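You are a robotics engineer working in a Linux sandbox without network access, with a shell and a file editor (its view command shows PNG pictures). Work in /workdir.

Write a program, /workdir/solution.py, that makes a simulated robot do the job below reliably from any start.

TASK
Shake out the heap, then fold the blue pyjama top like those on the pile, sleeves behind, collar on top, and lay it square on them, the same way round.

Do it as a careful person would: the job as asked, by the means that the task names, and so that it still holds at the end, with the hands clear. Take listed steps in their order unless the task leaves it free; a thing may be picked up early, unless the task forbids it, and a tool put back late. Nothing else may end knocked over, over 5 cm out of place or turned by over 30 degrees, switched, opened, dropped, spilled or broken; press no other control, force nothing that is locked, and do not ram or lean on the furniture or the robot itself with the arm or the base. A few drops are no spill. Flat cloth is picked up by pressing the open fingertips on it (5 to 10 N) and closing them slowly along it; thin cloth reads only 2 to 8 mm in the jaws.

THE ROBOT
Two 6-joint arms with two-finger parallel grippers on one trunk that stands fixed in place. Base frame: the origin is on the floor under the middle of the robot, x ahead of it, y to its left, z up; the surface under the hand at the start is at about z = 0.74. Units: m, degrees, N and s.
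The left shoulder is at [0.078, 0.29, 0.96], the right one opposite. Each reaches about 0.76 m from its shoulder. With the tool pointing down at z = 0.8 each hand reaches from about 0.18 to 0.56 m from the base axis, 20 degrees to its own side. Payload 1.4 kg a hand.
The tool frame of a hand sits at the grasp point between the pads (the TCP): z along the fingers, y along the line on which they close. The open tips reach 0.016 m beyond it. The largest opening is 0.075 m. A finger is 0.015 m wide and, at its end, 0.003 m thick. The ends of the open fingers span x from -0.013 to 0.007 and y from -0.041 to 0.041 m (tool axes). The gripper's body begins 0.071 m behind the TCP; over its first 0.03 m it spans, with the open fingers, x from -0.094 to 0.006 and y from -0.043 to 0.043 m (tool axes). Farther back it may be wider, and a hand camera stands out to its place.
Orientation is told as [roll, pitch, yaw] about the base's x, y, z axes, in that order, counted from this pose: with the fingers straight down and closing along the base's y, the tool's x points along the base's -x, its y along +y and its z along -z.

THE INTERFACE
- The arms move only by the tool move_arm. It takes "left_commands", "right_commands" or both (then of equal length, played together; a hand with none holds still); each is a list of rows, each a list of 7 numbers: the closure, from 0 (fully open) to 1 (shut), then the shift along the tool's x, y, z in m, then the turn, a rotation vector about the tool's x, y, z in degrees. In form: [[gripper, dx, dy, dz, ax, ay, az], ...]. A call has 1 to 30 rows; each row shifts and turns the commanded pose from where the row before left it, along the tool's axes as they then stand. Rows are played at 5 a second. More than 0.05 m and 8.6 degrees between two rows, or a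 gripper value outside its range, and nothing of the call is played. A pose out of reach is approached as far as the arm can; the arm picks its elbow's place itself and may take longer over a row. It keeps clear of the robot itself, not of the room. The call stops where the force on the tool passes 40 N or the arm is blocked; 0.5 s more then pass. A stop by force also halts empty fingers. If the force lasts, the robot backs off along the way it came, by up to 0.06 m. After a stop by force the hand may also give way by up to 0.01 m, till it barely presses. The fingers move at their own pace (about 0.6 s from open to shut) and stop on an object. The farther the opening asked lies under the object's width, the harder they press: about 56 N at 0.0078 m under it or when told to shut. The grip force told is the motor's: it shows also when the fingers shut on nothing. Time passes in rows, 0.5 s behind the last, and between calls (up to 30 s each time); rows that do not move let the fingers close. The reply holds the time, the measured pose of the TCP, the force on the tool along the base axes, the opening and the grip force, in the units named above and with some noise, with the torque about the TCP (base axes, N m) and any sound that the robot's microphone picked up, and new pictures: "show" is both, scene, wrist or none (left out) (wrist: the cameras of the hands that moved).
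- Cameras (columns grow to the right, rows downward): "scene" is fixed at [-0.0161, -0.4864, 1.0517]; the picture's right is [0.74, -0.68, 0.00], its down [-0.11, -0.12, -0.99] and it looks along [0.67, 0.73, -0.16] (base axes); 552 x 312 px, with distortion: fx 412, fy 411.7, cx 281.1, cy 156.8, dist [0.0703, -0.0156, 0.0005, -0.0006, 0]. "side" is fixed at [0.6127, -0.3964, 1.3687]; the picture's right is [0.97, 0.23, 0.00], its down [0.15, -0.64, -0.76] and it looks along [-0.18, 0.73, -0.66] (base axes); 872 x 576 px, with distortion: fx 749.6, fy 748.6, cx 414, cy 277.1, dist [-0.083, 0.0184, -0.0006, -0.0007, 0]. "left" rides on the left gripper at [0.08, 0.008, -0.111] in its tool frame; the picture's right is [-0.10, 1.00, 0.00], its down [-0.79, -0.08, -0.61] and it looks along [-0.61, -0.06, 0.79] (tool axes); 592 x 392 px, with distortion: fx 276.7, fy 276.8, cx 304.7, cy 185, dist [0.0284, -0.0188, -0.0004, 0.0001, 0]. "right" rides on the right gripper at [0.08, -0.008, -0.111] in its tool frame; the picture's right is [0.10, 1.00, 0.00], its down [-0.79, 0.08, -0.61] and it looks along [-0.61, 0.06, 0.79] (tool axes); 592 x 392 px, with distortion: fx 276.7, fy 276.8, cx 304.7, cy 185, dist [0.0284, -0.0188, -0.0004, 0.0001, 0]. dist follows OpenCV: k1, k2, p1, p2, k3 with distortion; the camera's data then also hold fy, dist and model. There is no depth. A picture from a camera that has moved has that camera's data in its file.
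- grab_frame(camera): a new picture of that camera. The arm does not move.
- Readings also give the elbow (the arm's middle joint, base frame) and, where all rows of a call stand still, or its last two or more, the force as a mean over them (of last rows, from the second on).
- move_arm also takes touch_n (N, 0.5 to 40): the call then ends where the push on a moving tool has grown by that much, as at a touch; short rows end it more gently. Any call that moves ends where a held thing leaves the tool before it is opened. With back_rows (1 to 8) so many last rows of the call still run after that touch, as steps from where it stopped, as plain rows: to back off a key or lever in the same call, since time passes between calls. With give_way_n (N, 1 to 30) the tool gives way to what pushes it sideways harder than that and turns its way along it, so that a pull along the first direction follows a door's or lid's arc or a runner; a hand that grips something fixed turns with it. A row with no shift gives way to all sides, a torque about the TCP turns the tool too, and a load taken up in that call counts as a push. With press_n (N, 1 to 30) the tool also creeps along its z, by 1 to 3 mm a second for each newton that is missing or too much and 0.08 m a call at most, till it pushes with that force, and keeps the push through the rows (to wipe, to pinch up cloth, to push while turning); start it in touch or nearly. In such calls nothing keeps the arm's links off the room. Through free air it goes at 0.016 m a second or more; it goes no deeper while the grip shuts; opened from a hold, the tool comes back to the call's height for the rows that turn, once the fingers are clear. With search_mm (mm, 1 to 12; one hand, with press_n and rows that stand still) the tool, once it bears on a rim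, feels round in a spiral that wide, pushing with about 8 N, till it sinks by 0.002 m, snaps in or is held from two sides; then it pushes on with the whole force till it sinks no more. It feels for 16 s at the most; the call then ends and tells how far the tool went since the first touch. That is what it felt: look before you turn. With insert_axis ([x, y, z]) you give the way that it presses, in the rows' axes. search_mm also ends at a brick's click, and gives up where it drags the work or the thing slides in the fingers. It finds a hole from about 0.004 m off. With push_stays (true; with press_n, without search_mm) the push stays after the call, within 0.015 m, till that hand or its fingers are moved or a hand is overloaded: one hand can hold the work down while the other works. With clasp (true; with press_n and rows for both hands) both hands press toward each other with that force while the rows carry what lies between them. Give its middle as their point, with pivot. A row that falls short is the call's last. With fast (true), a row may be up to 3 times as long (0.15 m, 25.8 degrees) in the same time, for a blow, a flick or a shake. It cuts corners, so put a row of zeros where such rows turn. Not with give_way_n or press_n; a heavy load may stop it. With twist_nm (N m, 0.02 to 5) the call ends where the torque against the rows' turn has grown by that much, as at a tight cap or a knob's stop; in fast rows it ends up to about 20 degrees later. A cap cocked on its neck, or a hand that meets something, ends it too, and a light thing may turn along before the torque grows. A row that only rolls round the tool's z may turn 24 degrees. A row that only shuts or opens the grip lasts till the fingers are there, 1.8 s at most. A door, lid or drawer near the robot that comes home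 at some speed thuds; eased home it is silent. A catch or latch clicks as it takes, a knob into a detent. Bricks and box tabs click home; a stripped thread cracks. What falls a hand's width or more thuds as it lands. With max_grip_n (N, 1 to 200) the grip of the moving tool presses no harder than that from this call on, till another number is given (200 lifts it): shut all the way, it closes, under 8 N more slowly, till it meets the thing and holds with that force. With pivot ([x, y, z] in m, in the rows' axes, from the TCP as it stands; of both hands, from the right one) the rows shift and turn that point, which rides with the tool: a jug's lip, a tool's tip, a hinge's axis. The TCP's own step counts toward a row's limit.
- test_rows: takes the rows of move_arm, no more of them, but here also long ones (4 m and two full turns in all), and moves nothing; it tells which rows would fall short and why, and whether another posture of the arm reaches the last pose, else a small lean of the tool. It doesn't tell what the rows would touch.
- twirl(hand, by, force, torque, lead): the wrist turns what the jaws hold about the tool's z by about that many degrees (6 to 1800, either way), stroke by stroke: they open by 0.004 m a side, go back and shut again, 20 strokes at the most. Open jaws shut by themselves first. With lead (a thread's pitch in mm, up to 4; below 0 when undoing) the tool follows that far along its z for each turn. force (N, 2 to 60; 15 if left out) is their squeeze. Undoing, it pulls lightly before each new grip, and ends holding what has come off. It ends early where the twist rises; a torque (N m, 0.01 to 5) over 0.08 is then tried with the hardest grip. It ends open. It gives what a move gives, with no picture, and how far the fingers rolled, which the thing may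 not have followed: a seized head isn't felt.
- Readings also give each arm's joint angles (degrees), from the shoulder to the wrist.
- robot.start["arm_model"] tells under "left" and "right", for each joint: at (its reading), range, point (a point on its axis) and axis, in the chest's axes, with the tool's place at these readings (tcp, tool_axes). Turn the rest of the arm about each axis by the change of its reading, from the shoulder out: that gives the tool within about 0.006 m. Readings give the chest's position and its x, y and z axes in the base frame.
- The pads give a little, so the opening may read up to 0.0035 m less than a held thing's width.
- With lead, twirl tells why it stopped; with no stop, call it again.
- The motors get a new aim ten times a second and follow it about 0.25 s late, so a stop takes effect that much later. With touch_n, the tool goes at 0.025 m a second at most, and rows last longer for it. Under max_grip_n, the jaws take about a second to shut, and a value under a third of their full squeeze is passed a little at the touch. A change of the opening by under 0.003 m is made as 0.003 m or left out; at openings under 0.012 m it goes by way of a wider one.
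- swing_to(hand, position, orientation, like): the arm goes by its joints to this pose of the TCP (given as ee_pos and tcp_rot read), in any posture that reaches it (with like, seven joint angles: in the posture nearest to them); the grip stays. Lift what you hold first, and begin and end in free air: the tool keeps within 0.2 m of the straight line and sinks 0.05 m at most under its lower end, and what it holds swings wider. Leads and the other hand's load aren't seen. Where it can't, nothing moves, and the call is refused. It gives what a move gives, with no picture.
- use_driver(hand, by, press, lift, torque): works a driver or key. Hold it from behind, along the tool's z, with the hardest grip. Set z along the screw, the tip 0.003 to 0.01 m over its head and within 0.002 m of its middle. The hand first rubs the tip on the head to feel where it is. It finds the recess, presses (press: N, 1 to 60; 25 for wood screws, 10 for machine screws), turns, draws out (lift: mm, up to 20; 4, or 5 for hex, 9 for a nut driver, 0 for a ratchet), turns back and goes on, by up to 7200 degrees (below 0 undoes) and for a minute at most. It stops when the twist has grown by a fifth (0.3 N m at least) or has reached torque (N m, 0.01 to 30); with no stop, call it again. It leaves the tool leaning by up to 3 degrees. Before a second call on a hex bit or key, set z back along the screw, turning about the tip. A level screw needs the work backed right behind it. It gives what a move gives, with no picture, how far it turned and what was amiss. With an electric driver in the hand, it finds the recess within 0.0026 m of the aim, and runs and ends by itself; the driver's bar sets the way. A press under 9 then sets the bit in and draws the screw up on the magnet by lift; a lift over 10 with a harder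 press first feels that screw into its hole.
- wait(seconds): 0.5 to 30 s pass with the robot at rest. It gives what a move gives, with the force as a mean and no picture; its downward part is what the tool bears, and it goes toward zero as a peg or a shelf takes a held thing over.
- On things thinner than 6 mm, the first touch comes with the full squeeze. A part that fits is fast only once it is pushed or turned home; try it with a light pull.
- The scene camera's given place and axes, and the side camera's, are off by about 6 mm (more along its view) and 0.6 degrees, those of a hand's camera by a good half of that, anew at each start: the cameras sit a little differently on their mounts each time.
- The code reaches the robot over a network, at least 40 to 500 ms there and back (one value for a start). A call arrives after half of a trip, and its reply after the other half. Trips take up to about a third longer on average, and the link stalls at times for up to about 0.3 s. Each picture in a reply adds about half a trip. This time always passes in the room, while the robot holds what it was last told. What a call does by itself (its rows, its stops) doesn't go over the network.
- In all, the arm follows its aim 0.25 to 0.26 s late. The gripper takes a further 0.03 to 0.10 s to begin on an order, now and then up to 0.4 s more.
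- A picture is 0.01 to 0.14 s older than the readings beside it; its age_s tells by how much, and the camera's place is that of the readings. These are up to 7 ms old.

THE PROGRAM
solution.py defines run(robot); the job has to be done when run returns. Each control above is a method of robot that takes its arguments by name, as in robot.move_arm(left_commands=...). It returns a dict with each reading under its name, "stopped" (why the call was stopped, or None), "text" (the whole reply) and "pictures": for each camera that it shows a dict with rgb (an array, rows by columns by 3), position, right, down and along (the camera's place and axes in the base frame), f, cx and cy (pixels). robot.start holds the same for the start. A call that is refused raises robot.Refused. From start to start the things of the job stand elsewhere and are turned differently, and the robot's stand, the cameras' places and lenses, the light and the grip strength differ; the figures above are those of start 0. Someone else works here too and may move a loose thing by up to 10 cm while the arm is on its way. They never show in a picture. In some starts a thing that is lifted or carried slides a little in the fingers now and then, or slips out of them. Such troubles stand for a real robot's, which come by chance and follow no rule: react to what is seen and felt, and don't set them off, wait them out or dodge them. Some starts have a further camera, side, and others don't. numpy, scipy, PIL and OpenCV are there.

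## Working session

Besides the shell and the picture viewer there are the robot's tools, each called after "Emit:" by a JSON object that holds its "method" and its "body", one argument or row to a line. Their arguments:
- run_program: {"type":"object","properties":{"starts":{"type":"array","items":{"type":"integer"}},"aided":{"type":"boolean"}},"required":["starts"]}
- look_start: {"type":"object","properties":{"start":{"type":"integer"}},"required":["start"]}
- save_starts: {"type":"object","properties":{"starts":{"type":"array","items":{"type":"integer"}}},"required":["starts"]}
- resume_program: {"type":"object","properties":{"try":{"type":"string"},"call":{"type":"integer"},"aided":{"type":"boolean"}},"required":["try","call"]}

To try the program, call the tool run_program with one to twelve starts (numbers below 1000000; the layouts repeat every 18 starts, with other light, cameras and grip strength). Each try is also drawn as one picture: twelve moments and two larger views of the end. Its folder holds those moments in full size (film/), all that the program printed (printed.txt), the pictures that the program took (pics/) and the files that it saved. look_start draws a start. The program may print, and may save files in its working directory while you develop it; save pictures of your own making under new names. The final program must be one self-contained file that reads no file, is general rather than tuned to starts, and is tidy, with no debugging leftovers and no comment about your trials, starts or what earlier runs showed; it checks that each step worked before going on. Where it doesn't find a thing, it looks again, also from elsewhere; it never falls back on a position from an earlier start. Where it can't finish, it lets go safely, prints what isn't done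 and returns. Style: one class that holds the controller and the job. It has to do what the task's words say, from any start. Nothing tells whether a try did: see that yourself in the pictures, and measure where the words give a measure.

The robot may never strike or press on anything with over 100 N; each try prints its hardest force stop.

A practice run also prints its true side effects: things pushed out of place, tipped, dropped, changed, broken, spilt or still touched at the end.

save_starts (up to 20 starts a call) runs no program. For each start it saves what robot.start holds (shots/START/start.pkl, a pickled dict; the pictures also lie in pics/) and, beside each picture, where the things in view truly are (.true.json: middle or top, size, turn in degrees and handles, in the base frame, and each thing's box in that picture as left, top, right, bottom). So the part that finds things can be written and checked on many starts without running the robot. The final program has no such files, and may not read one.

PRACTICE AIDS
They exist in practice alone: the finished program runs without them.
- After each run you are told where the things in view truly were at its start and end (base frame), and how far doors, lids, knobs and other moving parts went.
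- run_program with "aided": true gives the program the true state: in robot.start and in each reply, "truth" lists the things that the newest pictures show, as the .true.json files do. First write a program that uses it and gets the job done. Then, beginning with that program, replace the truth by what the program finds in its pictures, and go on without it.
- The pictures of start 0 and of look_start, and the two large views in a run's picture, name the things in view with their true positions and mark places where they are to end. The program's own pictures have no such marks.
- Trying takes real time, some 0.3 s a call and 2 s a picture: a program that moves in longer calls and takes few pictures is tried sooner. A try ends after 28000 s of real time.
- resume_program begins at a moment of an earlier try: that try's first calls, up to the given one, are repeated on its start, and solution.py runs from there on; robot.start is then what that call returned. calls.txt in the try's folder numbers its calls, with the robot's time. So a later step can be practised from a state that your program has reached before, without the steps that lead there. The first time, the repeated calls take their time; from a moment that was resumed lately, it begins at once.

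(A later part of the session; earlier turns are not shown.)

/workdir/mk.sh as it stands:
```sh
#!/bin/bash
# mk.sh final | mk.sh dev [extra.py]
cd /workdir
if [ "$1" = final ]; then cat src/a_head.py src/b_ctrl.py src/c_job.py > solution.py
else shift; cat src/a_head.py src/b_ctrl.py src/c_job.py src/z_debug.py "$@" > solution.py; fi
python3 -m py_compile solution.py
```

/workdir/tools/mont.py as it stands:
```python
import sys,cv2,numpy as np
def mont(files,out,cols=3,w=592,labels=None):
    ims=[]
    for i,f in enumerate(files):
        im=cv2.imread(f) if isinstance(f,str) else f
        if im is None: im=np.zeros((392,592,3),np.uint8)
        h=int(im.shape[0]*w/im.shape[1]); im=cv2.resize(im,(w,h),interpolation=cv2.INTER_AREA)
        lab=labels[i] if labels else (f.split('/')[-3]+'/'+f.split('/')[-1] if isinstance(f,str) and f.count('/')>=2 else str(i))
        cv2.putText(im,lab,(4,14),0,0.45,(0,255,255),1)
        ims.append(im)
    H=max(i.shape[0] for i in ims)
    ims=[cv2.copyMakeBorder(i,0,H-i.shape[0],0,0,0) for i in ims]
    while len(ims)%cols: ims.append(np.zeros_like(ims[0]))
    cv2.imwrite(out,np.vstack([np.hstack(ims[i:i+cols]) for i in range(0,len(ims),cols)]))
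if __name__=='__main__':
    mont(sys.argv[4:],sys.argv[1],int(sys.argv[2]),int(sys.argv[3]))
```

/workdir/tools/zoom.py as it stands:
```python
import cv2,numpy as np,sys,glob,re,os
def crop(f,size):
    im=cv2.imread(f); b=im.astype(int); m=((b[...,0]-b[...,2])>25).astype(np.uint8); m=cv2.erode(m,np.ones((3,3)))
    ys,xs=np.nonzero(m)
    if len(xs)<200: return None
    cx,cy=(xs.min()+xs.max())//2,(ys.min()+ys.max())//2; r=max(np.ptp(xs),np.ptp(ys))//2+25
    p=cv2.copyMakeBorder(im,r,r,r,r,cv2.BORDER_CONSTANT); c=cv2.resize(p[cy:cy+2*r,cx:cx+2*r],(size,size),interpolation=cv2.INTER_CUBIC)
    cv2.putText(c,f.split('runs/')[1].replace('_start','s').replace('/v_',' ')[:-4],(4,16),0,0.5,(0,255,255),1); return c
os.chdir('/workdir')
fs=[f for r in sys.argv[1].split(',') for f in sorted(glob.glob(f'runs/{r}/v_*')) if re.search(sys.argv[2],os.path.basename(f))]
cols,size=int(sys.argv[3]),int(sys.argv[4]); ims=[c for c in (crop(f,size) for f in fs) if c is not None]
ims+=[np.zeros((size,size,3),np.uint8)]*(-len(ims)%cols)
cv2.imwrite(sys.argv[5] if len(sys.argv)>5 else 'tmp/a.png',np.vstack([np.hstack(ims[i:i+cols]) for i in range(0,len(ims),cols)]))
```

```bash
cd /workdir; cat runs/013_start14/log.txt | cut -c1-260
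```

```text
VARIANT {'grip': 0.155}
  SEE blue x=0.242 y=-0.062 z=0.743 heading=-4.328 scale=0.997 seen=0.975 agrees=0.948 sticks_out=0.002 mid [ 0.465 -0.079] [-0.7 -1.  -0.9  0.3  1.4 -6. ] [ 0.4 -0.3  2.8 -0.3 -1.4 -1.3]
  TRUE centre=[0.469, -0.07, 0.742] neck=[0.672, -0.075, 0.742] [[0.241, 0.101, 0.742], [0.234, -0.232, 0.742]] neck seen [ 0.673 -0.095]
#1 4s look_ove n3 |l [0.272 0.092 0.989] [-1. -2.  0.] e[ 2.  1. -1.] F-2 w0.0 |r [ 0.272 -0.249  0.99 ] [-0. -2.  0.] e[ 1. -0. -0.] F1 w0.0
#2 6s look_ove n4 |l [0.436 0.091 0.991] [ 0. 10. -5.] e[ 1. -0.  1.] F-3 w0.0 |r [ 0.436 -0.249  0.991] [-0.  6.  2.] e[1. 0. 1.] F-2 w0.0
  SEE blue x=0.241 y=-0.066 z=0.743 heading=-1.685 scale=1.001 agrees=0.982 sticks_out=0.001 mid [ 0.467 -0.073] [-0.5 -0.6 -3.3  2.8  2.3 -6.7] [ 0.2 -0.2  0.4 -3.7 -2.5 -2.7]
  TRUE centre=[0.469, -0.07, 0.742] neck=[0.672, -0.075, 0.742] [[0.241, 0.101, 0.742], [0.234, -0.232, 0.742]] neck seen [ 0.676 -0.079]
#3 17s look_at_ n5 |l [0.3   0.102 1.027] [-28.  10.  -2.] e[ 0.  2. -3.] F1 w0.0 |r [ 0.305 -0.381  0.999] [-0. -1. -1.] e[ 3. -1. -1.] F0 w0.0
  SEE green x=0.134 y=-0.358 z=0.777 heading=-21.034 scale=1.017 crease=0.233 left=0.089 right=0.089 seen=0.701 agrees=0.952 sticks_out=0.003 mid [ 0.458 -0.483]
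  TRUE centre=[0.458, -0.477, 0.771] yaw=-110.0  neck seen [ 0.546 -0.516]
#4 20s look_ove n6 |l [0.266 0.102 0.99 ] [-2. -0.  0.] e[-1.  5.  0.] F2 w0.0 |r [ 0.266 -0.246  0.989] [ 1. -4. -1.] e[-0. -3. -1.] F0 w0.0
  SEE blue x=0.242 y=-0.067 z=0.743 heading=-1.677 scale=1.000 seen=0.779 agrees=0.970 sticks_out=0.001 mid [ 0.466 -0.073]
  TRUE centre=[0.469, -0.07, 0.742] neck=[0.672, -0.075, 0.742] [[0.241, 0.101, 0.742], [0.234, -0.232, 0.742]] neck seen [ 0.675 -0.079]
#5 24s pinch n12 |l [0.463 0.084 0.8  ] [87.  0.  1.] e[-3.  2. -0.] F1 w60.0 |r [ 0.454 -0.227  0.802] [88. -0.  0.] e[-3.  1.  2.] F2 w60.0
   near left d[-6.9  3.7] agrees 1.00
   near right d[1.6 6.2] agrees 0.89
#6 26s pinch n3 |l [0.457 0.088 0.758] [88.  0.  0.] e[-2.  2.  0.] F2 w60.0 |r [ 0.456 -0.222  0.76 ] [89. -0.  0.] e[-2. -0.  2.] F1 w60.0
#7 27s pinch n1 |l [0.457 0.087 0.749] [88.  0.  0.] e[-2.  1.  1.] F4 w60.0 |r [ 0.459 -0.222  0.748] [89. -0. -0.] e[ 0.  0. -0.] F1 w60.0
#8 29s pinch n6 |l [0.457 0.086 0.748] [88.  0.  0.] e[0. 0. 3.] F10 w60.0 T-0.07 lean0.5 |r [ 0.459 -0.223  0.744] [88. -0. -0.] e[0. 0. 3.] F10 w60.0 T0.22 lean-0.1
#9 37s pinch n5 |l [0.459 0.082 0.748] [88. -1.  0.] e[0. 0. 3.] F10 w3.2 T-0.05 lean0.2 |r [ 0.462 -0.223  0.745] [89. -1. -1.] e[0. 0. 3.] F8 w3.7 T0.02 lean-0.9
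#10 40s carry n13 |l [0.443 0.088 1.024] [91. -5. -9.] e[ 4.  4. -6.] F-0 w3.0 |r [ 0.443 -0.221  1.026] [ 91.   2. -10.] e[ 0.  4. -4.] F-0 w3.7
      hem [[0.439, 0.09, 0.821], [0.413, -0.229, 0.828]] slv [[0.4, -0.257, 0.9], [0.416, 0.111, 0.884]] neck [0.452, -0.08, 0.827]
#11 43s shake_an n6 |l [0.442 0.088 1.022] [90. -5. -9.] e[ 2.  4. -8.] F2 w3.0 |r [ 0.441 -0.222  1.025] [ 91.   2. -10.] e[-2.  3. -5.] F2 w3.7
#12 50s carry n26 |l [ 0.597 -0.109  0.991] [ 12.  22. -53.] e[-2.  7. -9.] F0 w3.0 |r [ 0.29  -0.142  0.998] [ 8.  5. -7.] e[-0.  1. -2.] F0 w3.7
      hem [[0.601, -0.103, 0.791], [0.28, -0.125, 0.8]] slv [[0.26, -0.111, 0.87], [0.614, -0.079, 0.859]] neck [0.438, -0.142, 0.8]
#13 53s carry n21 |l [ 0.596 -0.11   0.978] [ 11.  16. -58.] e[0. 0. 0.] F-2 w3.0 |r [ 0.288 -0.138  0.982] [  7.   3. -11.] e[0. 0. 0.] F1 w3.7 STOP None [('left hand out of reach, approached as far as the arm can', 'row 3 (row 3: the arm is stretched; short 
      hem [[0.601, -0.109, 0.776], [0.279, -0.124, 0.783]] slv [[0.26, -0.107, 0.854], [0.611, -0.086, 0.845]] neck [0.436, -0.142, 0.785]
#14 55s carry n21 |l [ 0.596 -0.11   0.978] [  6.  14. -65.] e[0. 0. 0.] F1 w3.0 |r [ 0.29  -0.138  0.971] [  6.   3. -15.] e[0. 0. 0.] F0 w3.7 STOP None [('left hand out of reach, approached as far as the arm can', 'row 4 (row 4: the arm is stretched; short b
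      hem [[0.612, -0.113, 0.781], [0.289, -0.126, 0.771]] slv [[0.259, -0.108, 0.844], [0.613, -0.093, 0.85]] neck [0.447, -0.143, 0.782]
#15 60s carry n21 |l [ 0.585 -0.004  0.85 ] [  7.   4. -50.] e[0. 0. 0.] F-2 w3.0 |r [ 0.284 -0.043  0.862] [  5.  -0. -25.] e[0. 0. 0.] F-0 w3.7 STOP None [('right hand out of reach, approached as far as the arm can', 'row 18 (row 18: the arm would meet the o
      hem [[0.593, -0.113, 0.744], [0.281, -0.136, 0.742]] slv [[0.261, -0.036, 0.741], [0.606, -0.019, 0.741]] neck [0.44, -0.139, 0.744]
#16 62s carry n12 |l [0.588 0.001 0.852] [  5.   6. -50.] e[0. 0. 0.] F1 w3.0 |r [ 0.282 -0.033  0.853] [  5.  -1. -25.] e[0. 0. 0.] F-1 w3.7 STOP None [('left hand out of reach, approached as far as the arm can', 'row 1 (row 1: the arm would meet the other ar
      hem [[0.594, -0.114, 0.743], [0.282, -0.136, 0.742]] slv [[0.261, -0.037, 0.741], [0.606, -0.019, 0.741]] neck [0.441, -0.138, 0.744]
#17 64s carry n12 |l [0.583 0.04  0.811] [  6.   4. -45.] e[0. 0. 0.] F2 w3.0 |r [0.279 0.002 0.821] [  5.  -4. -21.] e[0. 0. 0.] F0 w3.7 STOP None [('right hand out of reach, approached as far as the arm can', 'row 5 (row 5: the arm would meet the other arm; 
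      hem [[0.593, -0.114, 0.744], [0.281, -0.136, 0.742]] slv [[0.26, -0.038, 0.741], [0.606, -0.018, 0.741]] neck [0.44, -0.139, 0.744]
#18 66s carry n8 |l [0.577 0.067 0.786] [  6.   2. -43.] e[0. 0. 0.] F3 w3.0 |r [0.277 0.029 0.795] [  4.  -7. -16.] e[0. 0. 0.] F1 w3.7 STOP None [('right hand out of reach, approached as far as the arm can', 'row 4 (row 4: the arm would meet the other arm; s
      hem [[0.595, -0.112, 0.746], [0.281, -0.136, 0.742]] slv [[0.26, -0.036, 0.741], [0.605, -0.013, 0.741]] neck [0.44, -0.139, 0.744]
#19 68s release n1 |l [0.576 0.068 0.786] [  6.   2. -43.] e[-1.  0. -0.] F2 w41.0 |r [0.277 0.031 0.795] [  4.  -7. -16.] e[-0.  1.  0.] F1 w41.8
#20 69s release n7 |l [0.577 0.067 0.785] [  5.   3. -43.] e[0. 0. 0.] F2 w41.0 |r [0.277 0.037 0.799] [  4.  -7. -15.] e[0. 0. 0.] F-0 w41.8 STOP None [('left hand out of reach, approached as far as the arm can', 'row 1 (row 1: the arm is stretched; short by 
#21 71s release n11 |l [0.573 0.104 0.824] [  7.   2. -42.] e[0. 0. 0.] F-1 w41.0 |r [0.275 0.061 0.835] [  5.  -5. -11.] e[0. 0. 0.] F-1 w41.8 STOP None [('right hand out of reach, approached as far as the arm can', 'row 5 (row 5: the arm would meet the other
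#22 72s release n7 |l [0.575 0.102 0.835] [  6.   3. -42.] e[0. 0. 0.] F-1 w41.0 |r [0.275 0.06  0.836] [  5.  -5. -11.] e[0. 0. 0.] F-1 w41.8 STOP None [('right hand out of reach, approached as far as the arm can', 'row 1 (row 1: the arm would meet the other 
#23 76s look_at_ n14 |l [0.302 0.1   1.036] [-29.   9.  -8.] e[2. 0. 6.] F-0 w0.0 |r [ 0.363 -0.486  1.003] [ -1.  -0. -10.] e[-4. -3.  3.] F-2 w0.0
  SEE green x=0.140 y=-0.364 z=0.777 heading=-20.745 scale=0.989 crease=0.233 left=0.089 right=0.089 seen=0.721 agrees=0.964 sticks_out=0.007 mid [ 0.456 -0.484]
  TRUE centre=[0.458, -0.477, 0.771] yaw=-110.0  neck seen [ 0.542 -0.516]
  TELL 24 crossed [[0.595, -0.112, 0.745], [0.282, -0.136, 0.742], [0.26, -0.036, 0.741], [0.605, -0.013, 0.741]] neck [0.44, -0.139, 0.744] top 0.772 corners [[0.282, -0.136, 0.742], [0.597, -0.111, 0.756], [0.627, 0.053, 0.748], [0.223, 0.022, 0.748]]
      green [0.458, -0.477, 0.771] -20.0
      red [0.457, -0.47, 0.75] -23.0
GOAL [ 0.454 -0.334] -22.0 0.15
#25 80s push_pil n7 |r [ 0.431 -0.614  0.85 ] [-20.  22.  -6.] e[-16.   0.  -0.] F-1 w0.0
#26 82s push_pil n5 |r [ 0.436 -0.616  0.767] [-21.  25.  -6.] e[-11.  -2.   2.] F2 w0.0
#27 86s push_pil n17 |r [ 0.457 -0.439  0.751] [-21.  27.  -6.] e[ 4. -3. -1.] F-1 w0.0
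#28 88s push_pil n5 |r [ 0.45  -0.472  0.858] [-22.  29.  -6.] e[ 9. -3. -2.] F-1 w0.0
#29 91s look_at_ n9 |l [0.3   0.101 1.035] [-31.  10.  -3.] e[-0.  1.  5.] F-1 w0.0 |r [ 0.369 -0.337  0.998] [-1.  2. -2.] e[ 4. -3. -2.] F-2 w0.0
  SEE green x=0.164 y=-0.189 z=0.777 heading=-24.278 scale=0.997 crease=0.233 left=0.089 right=0.089 seen=0.745 agrees=0.959 sticks_out=0.003 mid [ 0.474 -0.329]
  TRUE centre=[0.474, -0.327, 0.771] yaw=-113.0  neck seen [ 0.558 -0.367]
  TELL 30 pushed [[0.595, -0.112, 0.745], [0.282, -0.136, 0.742], [0.26, -0.036, 0.741], [0.605, -0.013, 0.741]] neck [0.44, -0.139, 0.744] top 0.772 corners [[0.282, -0.136, 0.742], [0.597, -0.111, 0.756], [0.627, 0.053, 0.748], [0.223, 0.022, 0.748]]
      green [0.474, -0.327, 0.771] -23.0
      red [0.469, -0.333, 0.75] -25.0
GOAL [ 0.474 -0.329] -24.27757459950061 0.0
#31 95s pile_see n11 |l [ 0.419 -0.198  0.877] [-24.  18. -38.] e[0. 0. 0.] F1 w60.0 |r [ 0.561 -0.273  0.86 ] [-19.   5.   9.] e[0. 0. 0.] F0 w60.0 STOP None [('left hand out of reach, approached as far as the arm can', 'row 11 (row 11: the arm is stretched; 
#32 97s pile_see n7 |l [ 0.423 -0.211  0.861] [-23.  17. -43.] e[-1. -2. -1.] F1 w60.0 |r [ 0.567 -0.269  0.861] [-19.   7.   8.] e[ 5.  2. -1.] F2 w60.0
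   near left d[-3.8 -7.9] agrees 1.00
   near right d[1.2 0.3] agrees 1.00
  PILE left x=0.155 y=-0.198 z=0.777 heading=-23.813 scale=1.018 crease=0.233 left=0.089 right=0.089 seen=0.221 sticks_out=0.002 [ 0.473 -0.339]
  PILE right x=0.184 y=-0.197 z=0.777 heading=-23.566 scale=0.950 crease=0.233 left=0.089 right=0.089 seen=0.490 sticks_out=0.002 [ 0.481 -0.327]
#33 99s  n3 |l [ 0.425 -0.211  0.96 ] [-24.  26. -41.] e[ 1. -2. -2.] F-2 w60.0 |r [ 0.569 -0.268  0.962] [-17.  19.   7.] e[7. 3. 0.] F-2 w60.0
#34 103s look_ove n12 |l [0.219 0.167 0.985] [ 0. -2. -9.] e[-1. -3. -5.] F1 w0.0 |r [ 0.227 -0.167  0.986] [-0.  0.  2.] e[ 7.  3. -4.] F2 w0.0
  SEE blue x=0.422 y=0.288 z=0.745 heading=-85.952 scale=0.997 crease=0.217 hem=0.425 seen=0.794 agrees=0.750 sticks_out=0.009 mid [ 0.445 -0.043]
  TRUE centre=[0.432, -0.024, 0.747] neck=[0.44, -0.139, 0.744] [[0.595, -0.112, 0.745], [0.282, -0.136, 0.742]] neck seen [ 0.452 -0.143]
#35 108s pinch n14 |l [0.523 0.053 0.799] [-85.  18.  -0.] e[-3. -3. -3.] F0 w60.0 |r [ 0.548 -0.094  0.808] [-86. -14.   2.] e[10.  0.  6.] F1 w60.0
   near left d[-23.7  -1.6] agrees 0.76
   near right d[-14.8   5.7] agrees 0.71
#36 110s pinch n3 |l [0.496 0.054 0.754] [-86.  18.  -1.] e[-7. -0. -6.] F2 w60.0 |r [ 0.532 -0.088  0.762] [-86. -14.   1.] e[9. 1. 2.] F-1 w60.0
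#37 111s pinch n1 |l [0.498 0.057 0.753] [-85.  18.  -1.] e[-4. -2.  3.] F6 w60.0 |r [ 0.524 -0.091  0.75 ] [-86. -14.   0.] e[1. 2. 0.] F1 w60.0
#38 113s pinch n6 |l [0.5   0.056 0.752] [-85.  18.  -0.] e[0. 0. 3.] F9 w60.0 T-0.12 lean-0.4 |r [ 0.525 -0.086  0.747] [-86. -15.   0.] e[0. 0. 3.] F8 w60.0 T0.03 lean0.3
#39 116s pinch n5 |l [0.507 0.052 0.751] [-86.  19.   1.] e[0. 0. 3.] F9 w6.5 T0.01 lean1.0 |r [ 0.528 -0.081  0.747] [-86. -17.   1.] e[0. 0. 3.] F8 w5.3 T-0.03 lean1.2
#40 121s carry n18 |l [0.387 0.024 1.133] [-67.  42.  -1.] e[-5.  6. -7.] F4 w6.3 |r [ 0.441 -0.114  1.134] [-67.  -8.  30.] e[-7. -6. -6.] F2 w5.0
      hem [[0.465, -0.14, 1.079], [0.474, -0.088, 0.903]] slv [[0.391, -0.028, 0.836], [0.464, -0.071, 1.008]] neck [0.447, -0.145, 1.062]
#41 126s carry n14 |l [ 0.433 -0.17   1.149] [-26.  68. -21.] e[-7. 12. -3.] F1 w5.5 |r [ 0.563 -0.234  1.141] [-36.  19.  46.] e[-17.  -6. -11.] F-4 w5.0
      hem [[0.595, -0.251, 1.097], [0.56, -0.204, 0.919]] slv [[0.457, -0.214, 0.856], [0.548, -0.197, 1.017]] neck [0.577, -0.265, 1.079]
#42 132s carry n23 |l [ 0.423 -0.228  1.09 ] [-25.  59. -23.] e[0. 0. 0.] F-2 w5.5 |r [ 0.562 -0.285  1.078] [-27.  23.  25.] e[0. 0. 0.] F0 w5.0 STOP None [('left hand out of reach, approached as far as the arm can', 'row 16 (row 16: the arm is stretched; sho
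      hem [[0.595, -0.297, 1.035], [0.558, -0.251, 0.858]] slv [[0.462, -0.268, 0.791], [0.536, -0.26, 0.949]] neck [0.582, -0.305, 1.023]
#43 135s carry n15 |l [ 0.39  -0.286  1.031] [-23.  39. -47.] e[0. 0. 0.] F1 w5.3 |r [ 0.534 -0.347  1.032] [-23.  22.   8.] e[0. 0. 0.] F1 w5.0 STOP None [('left hand out of reach, approached as far as the arm can', 'row 12 (row 12: the arm is stretched; shor
      hem [[0.57, -0.347, 0.985], [0.544, -0.307, 0.808]] slv [[0.467, -0.288, 0.783], [0.52, -0.323, 0.895]] neck [0.563, -0.36, 0.976]
#44 138s carry n8 |l [ 0.364 -0.335  0.996] [-23.  36. -54.] e[-6.  2. -1.] F1 w5.3 |r [ 0.51  -0.386  0.995] [-24.  16.   1.] e[-2. -2. -2.] F2 w5.0
      hem [[0.547, -0.384, 0.945], [0.522, -0.32, 0.788]] slv [[0.463, -0.291, 0.785], [0.494, -0.357, 0.858]] neck [0.541, -0.398, 0.937]
#45 139s carry n6 |l [ 0.366 -0.337  0.998] [-24.  37. -55.] e[0. 0. 0.] F0 w5.3 |r [ 0.51  -0.393  0.994] [-23.  16.  -1.] e[0. 0. 0.] F-3 w5.0 STOP None [('left hand out of reach, approached as far as the arm can', 'row 1 (row 1: the arm is stretched; short 
      hem [[0.546, -0.39, 0.944], [0.52, -0.323, 0.787]] slv [[0.463, -0.292, 0.785], [0.493, -0.363, 0.857]] neck [0.539, -0.403, 0.936]
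#46 141s carry n6 |l [ 0.363 -0.341  0.993] [-24.  37. -55.] e[0. 0. 0.] F0 w5.3 |r [ 0.507 -0.399  0.988] [-23.  15.  -2.] e[0. 0. 0.] F-3 w5.0 STOP None [('left hand out of reach, approached as far as the arm can', 'row 1 (row 1: the arm is stretched; short 
      hem [[0.542, -0.397, 0.938], [0.519, -0.327, 0.787]] slv [[0.462, -0.292, 0.785], [0.489, -0.369, 0.852]] neck [0.536, -0.409, 0.93]
#47 143s carry n6 |l [ 0.358 -0.357  0.975] [-23.  34. -60.] e[0. 0. 0.] F2 w5.3 |r [ 0.498 -0.414  0.972] [-23.  13.  -6.] e[0. 0. 0.] F-2 w5.0 STOP None [('left hand out of reach, approached as far as the arm can', 'row 4 (row 4: the arm is stretched; short 
      hem [[0.536, -0.413, 0.92], [0.516, -0.328, 0.786]] slv [[0.462, -0.293, 0.786], [0.485, -0.383, 0.834]] neck [0.53, -0.423, 0.912]
#48 147s carry n12 |l [ 0.395 -0.286  0.84 ] [-23.  45. -21.] e[ -4. -12.   8.] F0 w5.3 |r [ 0.537 -0.328  0.831] [-22.   0.   3.] e[-3. -8. -1.] F-1 w5.0
      hem [[0.558, -0.357, 0.785], [0.515, -0.33, 0.782]] slv [[0.463, -0.292, 0.784], [0.482, -0.384, 0.796]] neck [0.542, -0.397, 0.801]
#49 149s carry n9 |l [ 0.419 -0.239  0.806] [-25.  48. -22.] e[ 1. -8. -0.] F2 w5.3 |r [ 0.559 -0.275  0.805] [-25.   8.  -8.] e[ 0.  3. -1.] F0 w5.0
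      hem [[0.581, -0.32, 0.783], [0.517, -0.329, 0.783]] slv [[0.464, -0.292, 0.782], [0.5, -0.373, 0.79]] neck [0.562, -0.351, 0.791]
#50 151s release n1 |l [ 0.419 -0.232  0.801] [-25.  47. -20.] e[ 2. -1. -5.] F0 w41.3 |r [ 0.56  -0.276  0.804] [-25.   9.  -9.] e[ 2.  2. -2.] F-0 w41.0
#51 154s release n7 |l [ 0.434 -0.201  0.906] [-25.  55. -18.] e[  4.   3. -10.] F-2 w41.3 |r [ 0.575 -0.248  0.908] [-25.  17.   1.] e[ 4.  2. -8.] F1 w41.0
#52 156s look_at_ n9 |l [0.309 0.11  1.016] [-30.  19.  -5.] e[  9.  10. -14.] F2 w0.0 |r [ 0.387 -0.324  0.998] [-1.  3. -2.] e[ 3.  4. -2.] F2 w0.0
  SEE blue x=0.146 y=-0.202 z=0.794 heading=-20.245 scale=0.997 crease=0.237 left=0.088 right=0.094 seen=0.716 agrees=0.703 sticks_out=0.023 mid [ 0.468 -0.32 ]
  TRUE centre=[0.46, -0.319, 0.796] neck=[0.56, -0.354, 0.786] [[0.581, -0.322, 0.783], [0.517, -0.329, 0.783]] neck seen [ 0.552 -0.352]
  TELL 53 laid [[0.581, -0.322, 0.783], [0.517, -0.329, 0.783], [0.463, -0.292, 0.783], [0.499, -0.374, 0.789]] neck [0.56, -0.354, 0.786] top 0.829 corners [[0.548, -0.409, 0.783], [0.589, -0.265, 0.8], [0.409, -0.209, 0.803], [0.352, -0.396, 0.79]]
      green [0.474, -0.327, 0.771] -24.0
      red [0.469, -0.332, 0.75] -25.0
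#54 160s push_pil n12 |r [ 0.503 -0.196  0.844] [-23.  24. -35.] e[ 5.  6. -6.] F1 w0.0
#55 162s push_pil n5 |r [ 0.496 -0.203  0.762] [-23.  25. -37.] e[-2. -0. -3.] F2 w0.0
#56 166s push_pil n17 |r [ 0.48  -0.292  0.753] [-24.  32. -35.] e[0. 0. 0.] F1 w0.0 STOP stopped in row 12 (right hand): the force on the tool passed its limit at 40 N (the readings are from after the stop); the commanded pose is now the measured one []
#57 167s push_pil n8 |r [ 0.477 -0.308  0.751] [-25.  32. -33.] e[0. 0. 0.] F2 w0.0 STOP stopped in row 5 (right hand): the force on the tool passed its limit at 40 N (the readings are from after the stop); the commanded pose is now the measured one []
#58 169s push_pil n7 |r [ 0.475 -0.324  0.751] [-25.  33. -33.] e[0. 0. 0.] F1 w0.0 STOP stopped in row 5 (right hand): the force on the tool passed its limit at 40 N (the readings are from after the stop); the commanded pose is now the measured one []
#59 171s push_pil n6 |r [ 0.477 -0.35   0.855] [-25.  33. -35.] e[ 1.  2. -5.] F-0 w0.0
#60 175s look_at_ n14 |l [0.309 0.109 1.016] [-30.  12.  -2.] e[  9.   9. -14.] F-2 w0.0 |r [ 0.364 -0.483  1.002] [ -2.   0. -11.] e[-2.  1.  2.] F-2 w0.0
  SEE blue x=0.143 y=-0.327 z=0.794 heading=-17.652 scale=0.989 crease=0.223 left=0.065 right=0.117 seen=0.608 agrees=0.720 sticks_out=0.016 mid [ 0.46  -0.428]
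  TRUE centre=[0.442, -0.443, 0.795] neck=[0.541, -0.48, 0.785] [[0.561, -0.451, 0.783], [0.501, -0.45, 0.783]] neck seen [ 0.552 -0.457]
  TELL 61 back [[0.561, -0.451, 0.783], [0.501, -0.45, 0.783], [0.447, -0.413, 0.782], [0.483, -0.496, 0.789]] neck [0.541, -0.48, 0.785] top 0.826 corners [[0.53, -0.536, 0.784], [0.575, -0.396, 0.786], [0.383, -0.334, 0.802], [0.337, -0.519, 0.778]]
      green [0.459, -0.446, 0.771] -23.0
      red [0.451, -0.449, 0.75] -22.0
```

```bash
cd /workdir; ls runs/013_start9 | head -100 | tr '\n' ' '; python3 tools/zoom.py '013_start9,013_start10,013_start14' '(laid|back)_(side|scene)' 4 400
```

```text
calls.txt film film.png log.pkl log.txt pics printed.txt solution.py v_000_see_side.jpg v_001_look_left.jpg v_001_look_right.jpg v_002_look_left.jpg v_002_look_right.jpg v_002_see_side.jpg v_003_look_right.jpg v_003_see_side.jpg v_004_look_right.jpg v_004_see_side.jpg v_005_look_right.jpg v_005_see_side.jpg v_006_look_left.jpg v_006_look_right.jpg v_006_see_side.jpg v_007_look_left.jpg v_007_look_right.jpg v_007_see_side.jpg v_008_look_left.jpg v_008_look_right.jpg v_012_pinch_side.jpg v_013_carry_scene.jpg v_013_carry_side.jpg v_014_shake_a_side.jpg v_015_carry_scene.jpg v_015_carry_side.jpg v_015_look_left.jpg v_015_look_right.jpg v_016_carry_scene.jpg v_016_carry_side.jpg v_017_carry_scene.jpg v_017_carry_side.jpg v_018_carry_scene.jpg v_018_carry_side.jpg v_019_carry_scene.jpg v_019_carry_side.jpg v_020_carry_scene.jpg v_020_carry_side.jpg v_021_carry_scene.jpg v_021_carry_side.jpg v_022_release_side.jpg v_023_release_side.jpg v_024_look_right.jpg v_024_see_side.jpg v_025_crossed_scene.jpg v_025_crossed_side.jpg v_026_push_pi_side.jpg v_027_push_pi_side.jpg v_028_push_pi_side.jpg v_029_push_pi_side.jpg v_030_look_right.jpg v_030_see_side.jpg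 v_031_pushed_scene.jpg v_031_pushed_side.jpg v_032_look_left.jpg v_032_look_right.jpg v_034_look_left.jpg v_034_look_right.jpg v_034_see_side.jpg v_035_look_left.jpg v_035_look_right.jpg v_039_pinch_side.jpg v_040_carry_scene.jpg v_040_carry_side.jpg v_041_carry_scene.jpg v_041_carry_side.jpg v_041_look_left.jpg v_041_look_right.jpg v_042_carry_scene.jpg v_042_carry_side.jpg v_043_carry_scene.jpg v_043_carry_side.jpg v_044_carry_scene.jpg v_044_carry_side.jpg v_045_carry_scene.jpg v_045_carry_side.jpg v_046_carry_scene.jpg v_046_carry_side.jpg v_047_release_side.jpg v_048_release_side.jpg v_049_look_right.jpg v_049_see_side.jpg v_050_laid_scene.jpg v_050_laid_side.jpg v_051_push_pi_side.jpg v_052_push_pi_side.jpg v_053_push_pi_side.jpg v_054_push_pi_side.jpg v_055_push_pi_side.jpg v_056_push_pi_side.jpg v_057_look_right.jpg v_057_see_side.jpg 
```

View /workdir/tmp/a.png

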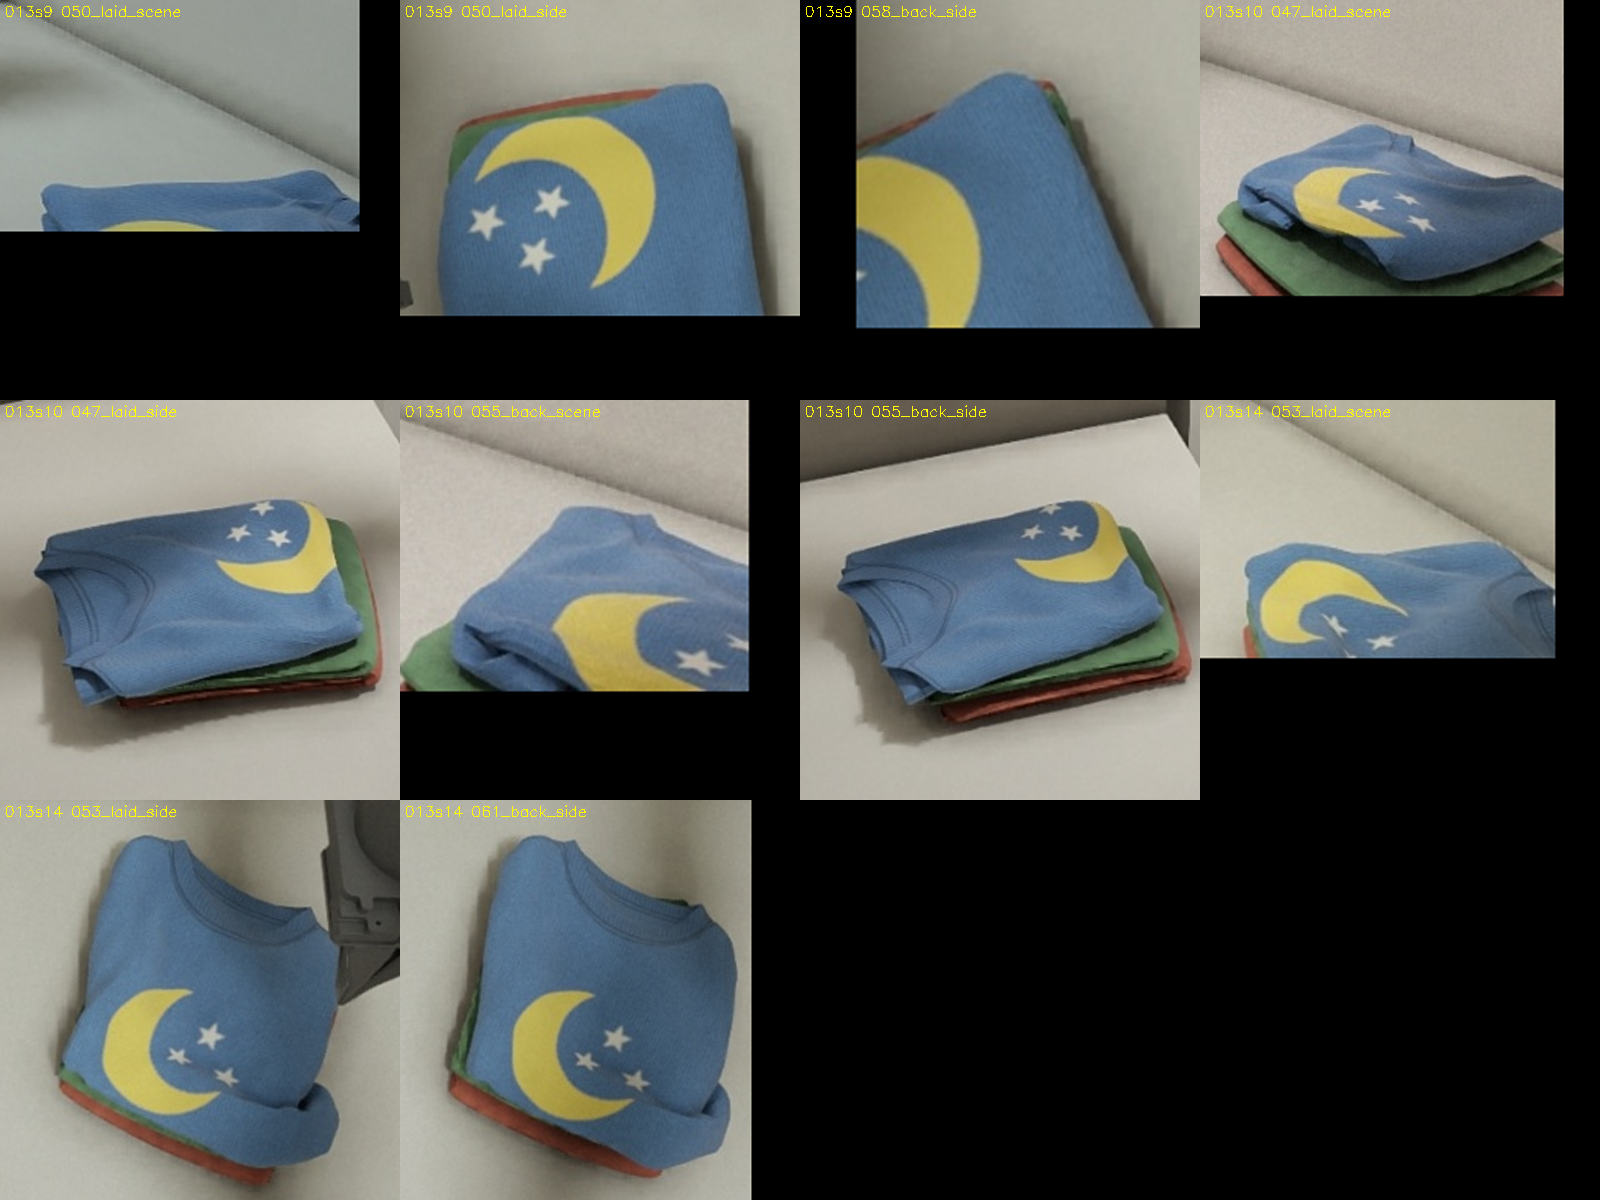

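```bash
cd /workdir; ./mk.sh final; time python3 tmp/jo.py 013_start10 013_start14 013_start17 013_start23 013_start24 013_start9 013_start7 013_start13 013_start19 013_start21 013_start1002 2>&1 | grep -E '==|joint|tool' | cut -c1-200
```

```text
== 013_start10
l tool  cost  168 b1.5 b2.3 b2.6 b9.7 b2.2  
l joint cost   63 b1.0 b0.7 b2.5 b2.2 b0.8 [ 0.3  0.1 -1.4  3.7  0.8 -0.9] 
r tool  cost  373 b2.0 b3.2 g5.8 b2.2 b14.0 b2.9 g9.8 g1.5  
r joint cost  215 b0.8 b1.3 g3.2 b1.7 b1.3 b6.8 g3.9 g1.6 [-0.8  1.7  0.4  1.8 -1.1 -2. ] 
== 013_start14
l tool  cost   41 b1.1 b1.0 b1.8 b0.5  
l joint cost   30 b1.2 b0.7 b0.9 b0.5 [-0.  -0.9 -0.1  1.1 -0.5 -3.5] 
r tool  cost   95 b0.8 b1.6 g1.6 b0.9 b0.7 g2.6 g2.1  
r joint cost   88 b0.6 b1.0 g2.1 b0.8 b0.8 g2.3 g2.0 [ 0.3  0.5  0.1 -0.3  0.1  0. ] 
== 013_start17
l tool  cost   19 b1.2 b1.7  
l joint cost   11 b0.7 b0.7 [-1.3  1.1 -0.6  1.9 -2.6 -1.3] 
r tool  cost  401 b2.1 b9.9 g7.8 g4.3 g17.8  
r joint cost  160 b5.8 b1.1 g1.7 g1.6 g2.4 [-3.8  5.6 -4.5  7.2 -3.7 -3.4] 
== 013_start23
l tool  cost  134 b1.0 b3.6 b2.4 b7.7 b0.9  
l joint cost   62 b0.8 b1.3 b2.0 b1.1 b0.9 [ 0.5 -1.2  1.1 -2.6  1.6 -1.3] 
r tool  cost  356 b2.2 b3.0 g5.5 b2.0 b20.7 b2.6 g10.5 g1.8  
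r joint cost  180 b0.9 b1.0 g2.4 b0.9 b0.8 b17.6 g3.1 g2.0 [ 0.4  0.9 -1.5  4.2 -0.6  0.1] 
== 013_start24
l tool  cost   66 b1.4 b0.6 b1.5 b2.7  
l joint cost   38 b1.3 b1.4 b1.0 b0.6 [ 0.5 -1.4  1.3 -1.6 -0.2 -1.6] 
r tool  cost  305 b3.6 b5.8 g3.0 b2.6 b4.4 g5.3 g3.2  
r joint cost  131 b1.3 b2.2 g1.7 b2.0 b1.5 g1.2 g1.4 [ 0.7  0.1 -2.4 -1.2 -0.7  1.2] 
== 013_start9
l tool  cost   56 b0.9 b1.0 b1.1 b2.6 b0.7  
l joint cost   34 b0.6 b1.1 b0.7 b0.9 b0.5 [-0.3 -0.5  0.6 -0.9 -0.1  1.6] 
r tool  cost  277 b1.7 b3.2 g3.7 g1.7 g5.3 b1.7 b4.8 b1.6 g3.6 g2.2  
r joint cost  214 b1.3 b2.0 g2.6 g2.8 g3.1 b1.8 b1.1 b3.0 g2.7 g1.6 [-0.2  0.5  0.3  0.2 -0.6  1.2] 
== 013_start7
l tool  cost   54 b2.0 b1.8 b1.8 b1.5  
l joint cost   12 b0.5 b0.6 b0.5 b0.3 [-0.7 -1.   1.   0.2 -1.5 -1.1] 
r tool  cost  204 b2.3 b3.3 g3.5 b1.4 b1.5 g4.9 g1.8  
r joint cost  129 b1.1 b2.8 g1.8 b1.4 b3.5 g1.3 g1.3 [ 1.5  1.  -1.5 -1.3  2.  -0.6] 
== 013_start13
l tool  cost   39 b0.9 b1.5 b0.8 b2.0  
l joint cost   28 b0.9 b1.2 b0.6 b0.6 [-0.   0.1 -0.9  1.2  0.9 -1.4] 
r tool  cost  149 b1.2 b1.2 g3.9 g1.9 b1.1 b1.2 g3.4 g2.6  
r joint cost  139 b1.3 b1.1 g2.1 g1.9 b0.6 b4.0 g2.1 g2.4 [ 0.3  0.4 -1.6  0.2 -0.1  0.5] 
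== 013_start19
l tool  cost   55 b1.7 b0.7 b1.8 b1.9  
l joint cost   27 b0.7 b0.7 b0.7 b0.5 [-0.5 -0.9 -0.6  1.2 -1.4  1.1] 
r tool  cost  249 b1.7 b4.3 g2.4 b2.0 b5.2 g4.8 g2.3  
r joint cost  145 b0.9 b1.6 g1.7 b1.0 b2.8 g2.5 g2.3 [-2.   0.5  0.1  1.4 -3.2 -1.5] 
== 013_start21
l tool  cost   92 b3.2 b1.5 b1.5 b2.3  
l joint cost   57 b1.6 b1.3 b1.2 b0.6 [ 0.1 -0.9  0.8 -2.7 -0.6 -0.6] 
r tool  cost  172 b3.1 b1.3 g2.8 b1.6 b2.0 g2.2 g1.9 g2.2  
r joint cost  102 b0.6 b0.7 g1.6 b1.1 b0.7 g1.4 g1.5 g1.9 [ 0.4  0.6 -0.4  0.9  1.4  1. ] 
== 013_start1002
l tool  cost  112 b3.1 b5.4 b0.9 b2.7  
l joint cost   60 b1.5 b1.5 b1.1 b1.0 [-0.   0.1 -0.1 -3.2 -0.9  1.3] 
r tool  cost  259 b2.2 b2.7 g1.7 b1.5 b5.5 g7.1 g4.0  
r joint cost  167 b0.6 b0.6 g1.4 b0.6 b6.7 g2.5 g2.5 [-1.1  0.3 -0.7  2.5 -1.9 -3. ] 
real	0m26.345s
user	0m38.619s
sys	0m0.424s
```

```bash
cd /workdir; python3 - <<'P'
import sys,glob,pickle; sys.path.insert(0,'tools')
from mont import mont
fs=[]
for r in (9,10,14):
    c=sorted(glob.glob(f'runs/013_start{r}/v_*_look_left.jpg')); c=c[-1]; fs+=[c,c.replace('left','right'),c.replace('look_left','carry_side')]
mont(fs,'tmp/a.png',3,560,[f[5:] for f in fs])
P
```

```text
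(no output)
```

View /workdir/tmp/a.png

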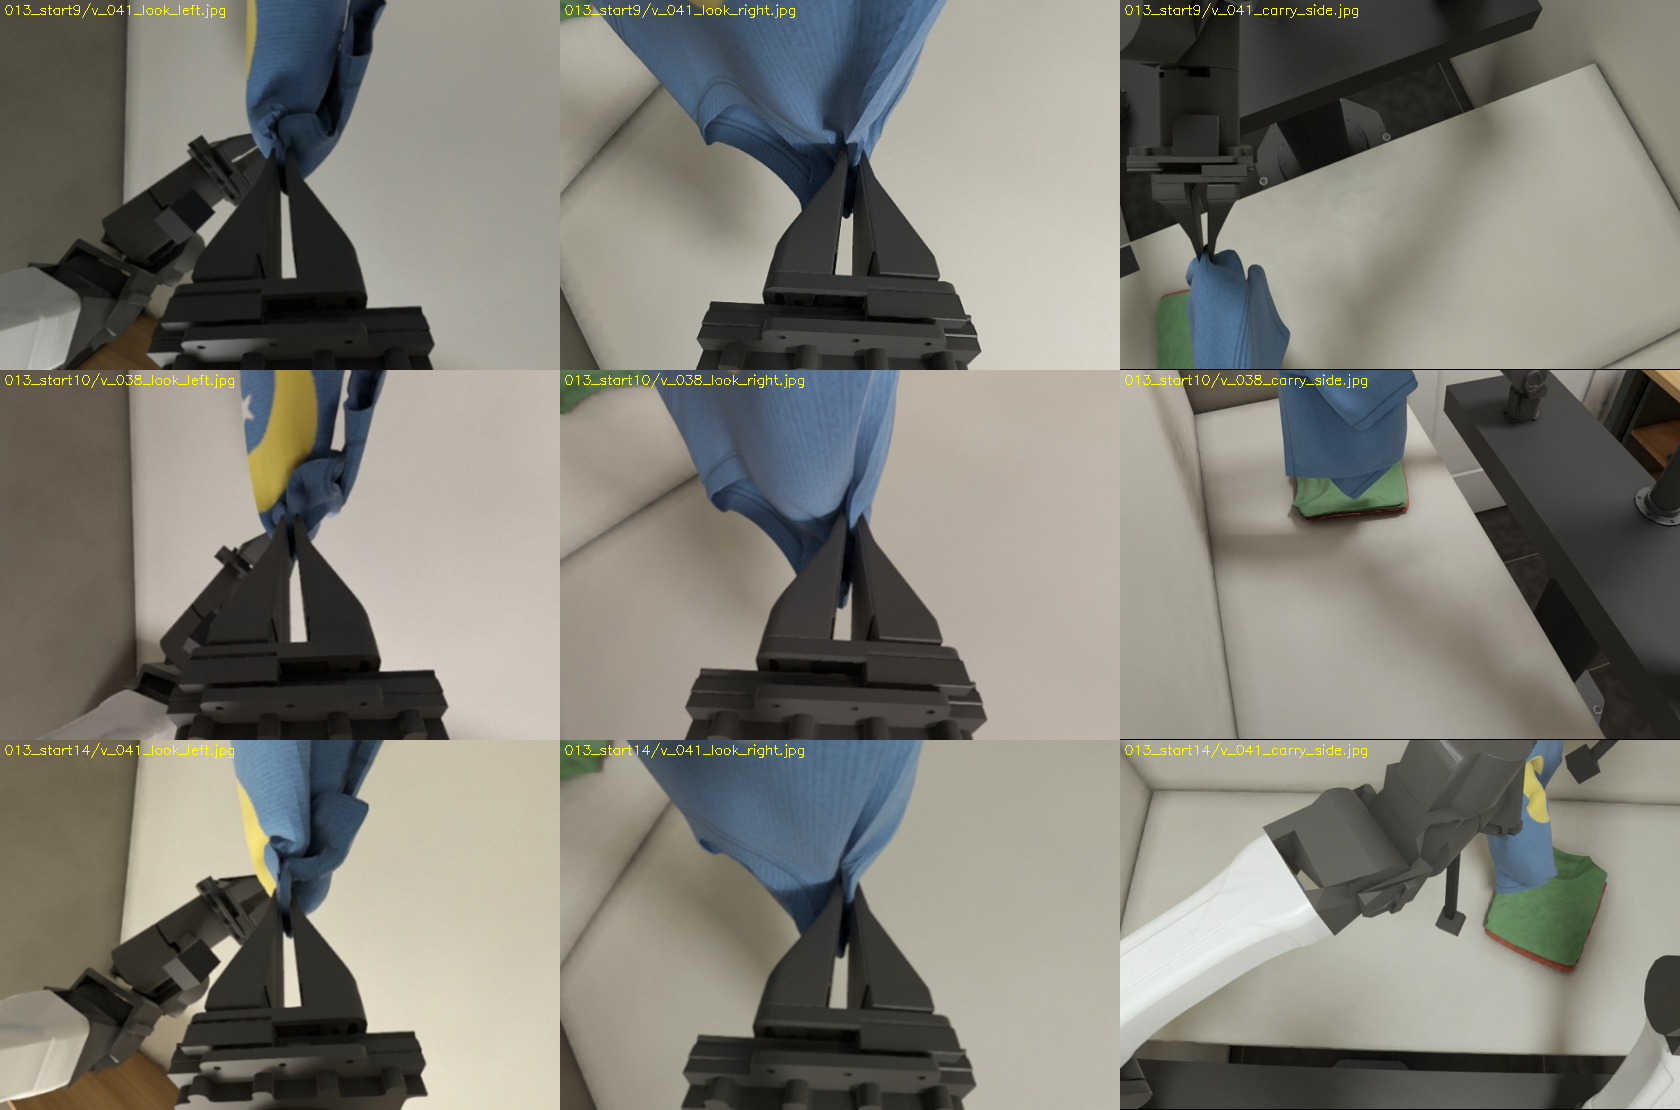

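```bash
cd /workdir; python3 tools/zoom.py '013_start*' 'crossed_side' 4 400
```

```text
(no output)
```

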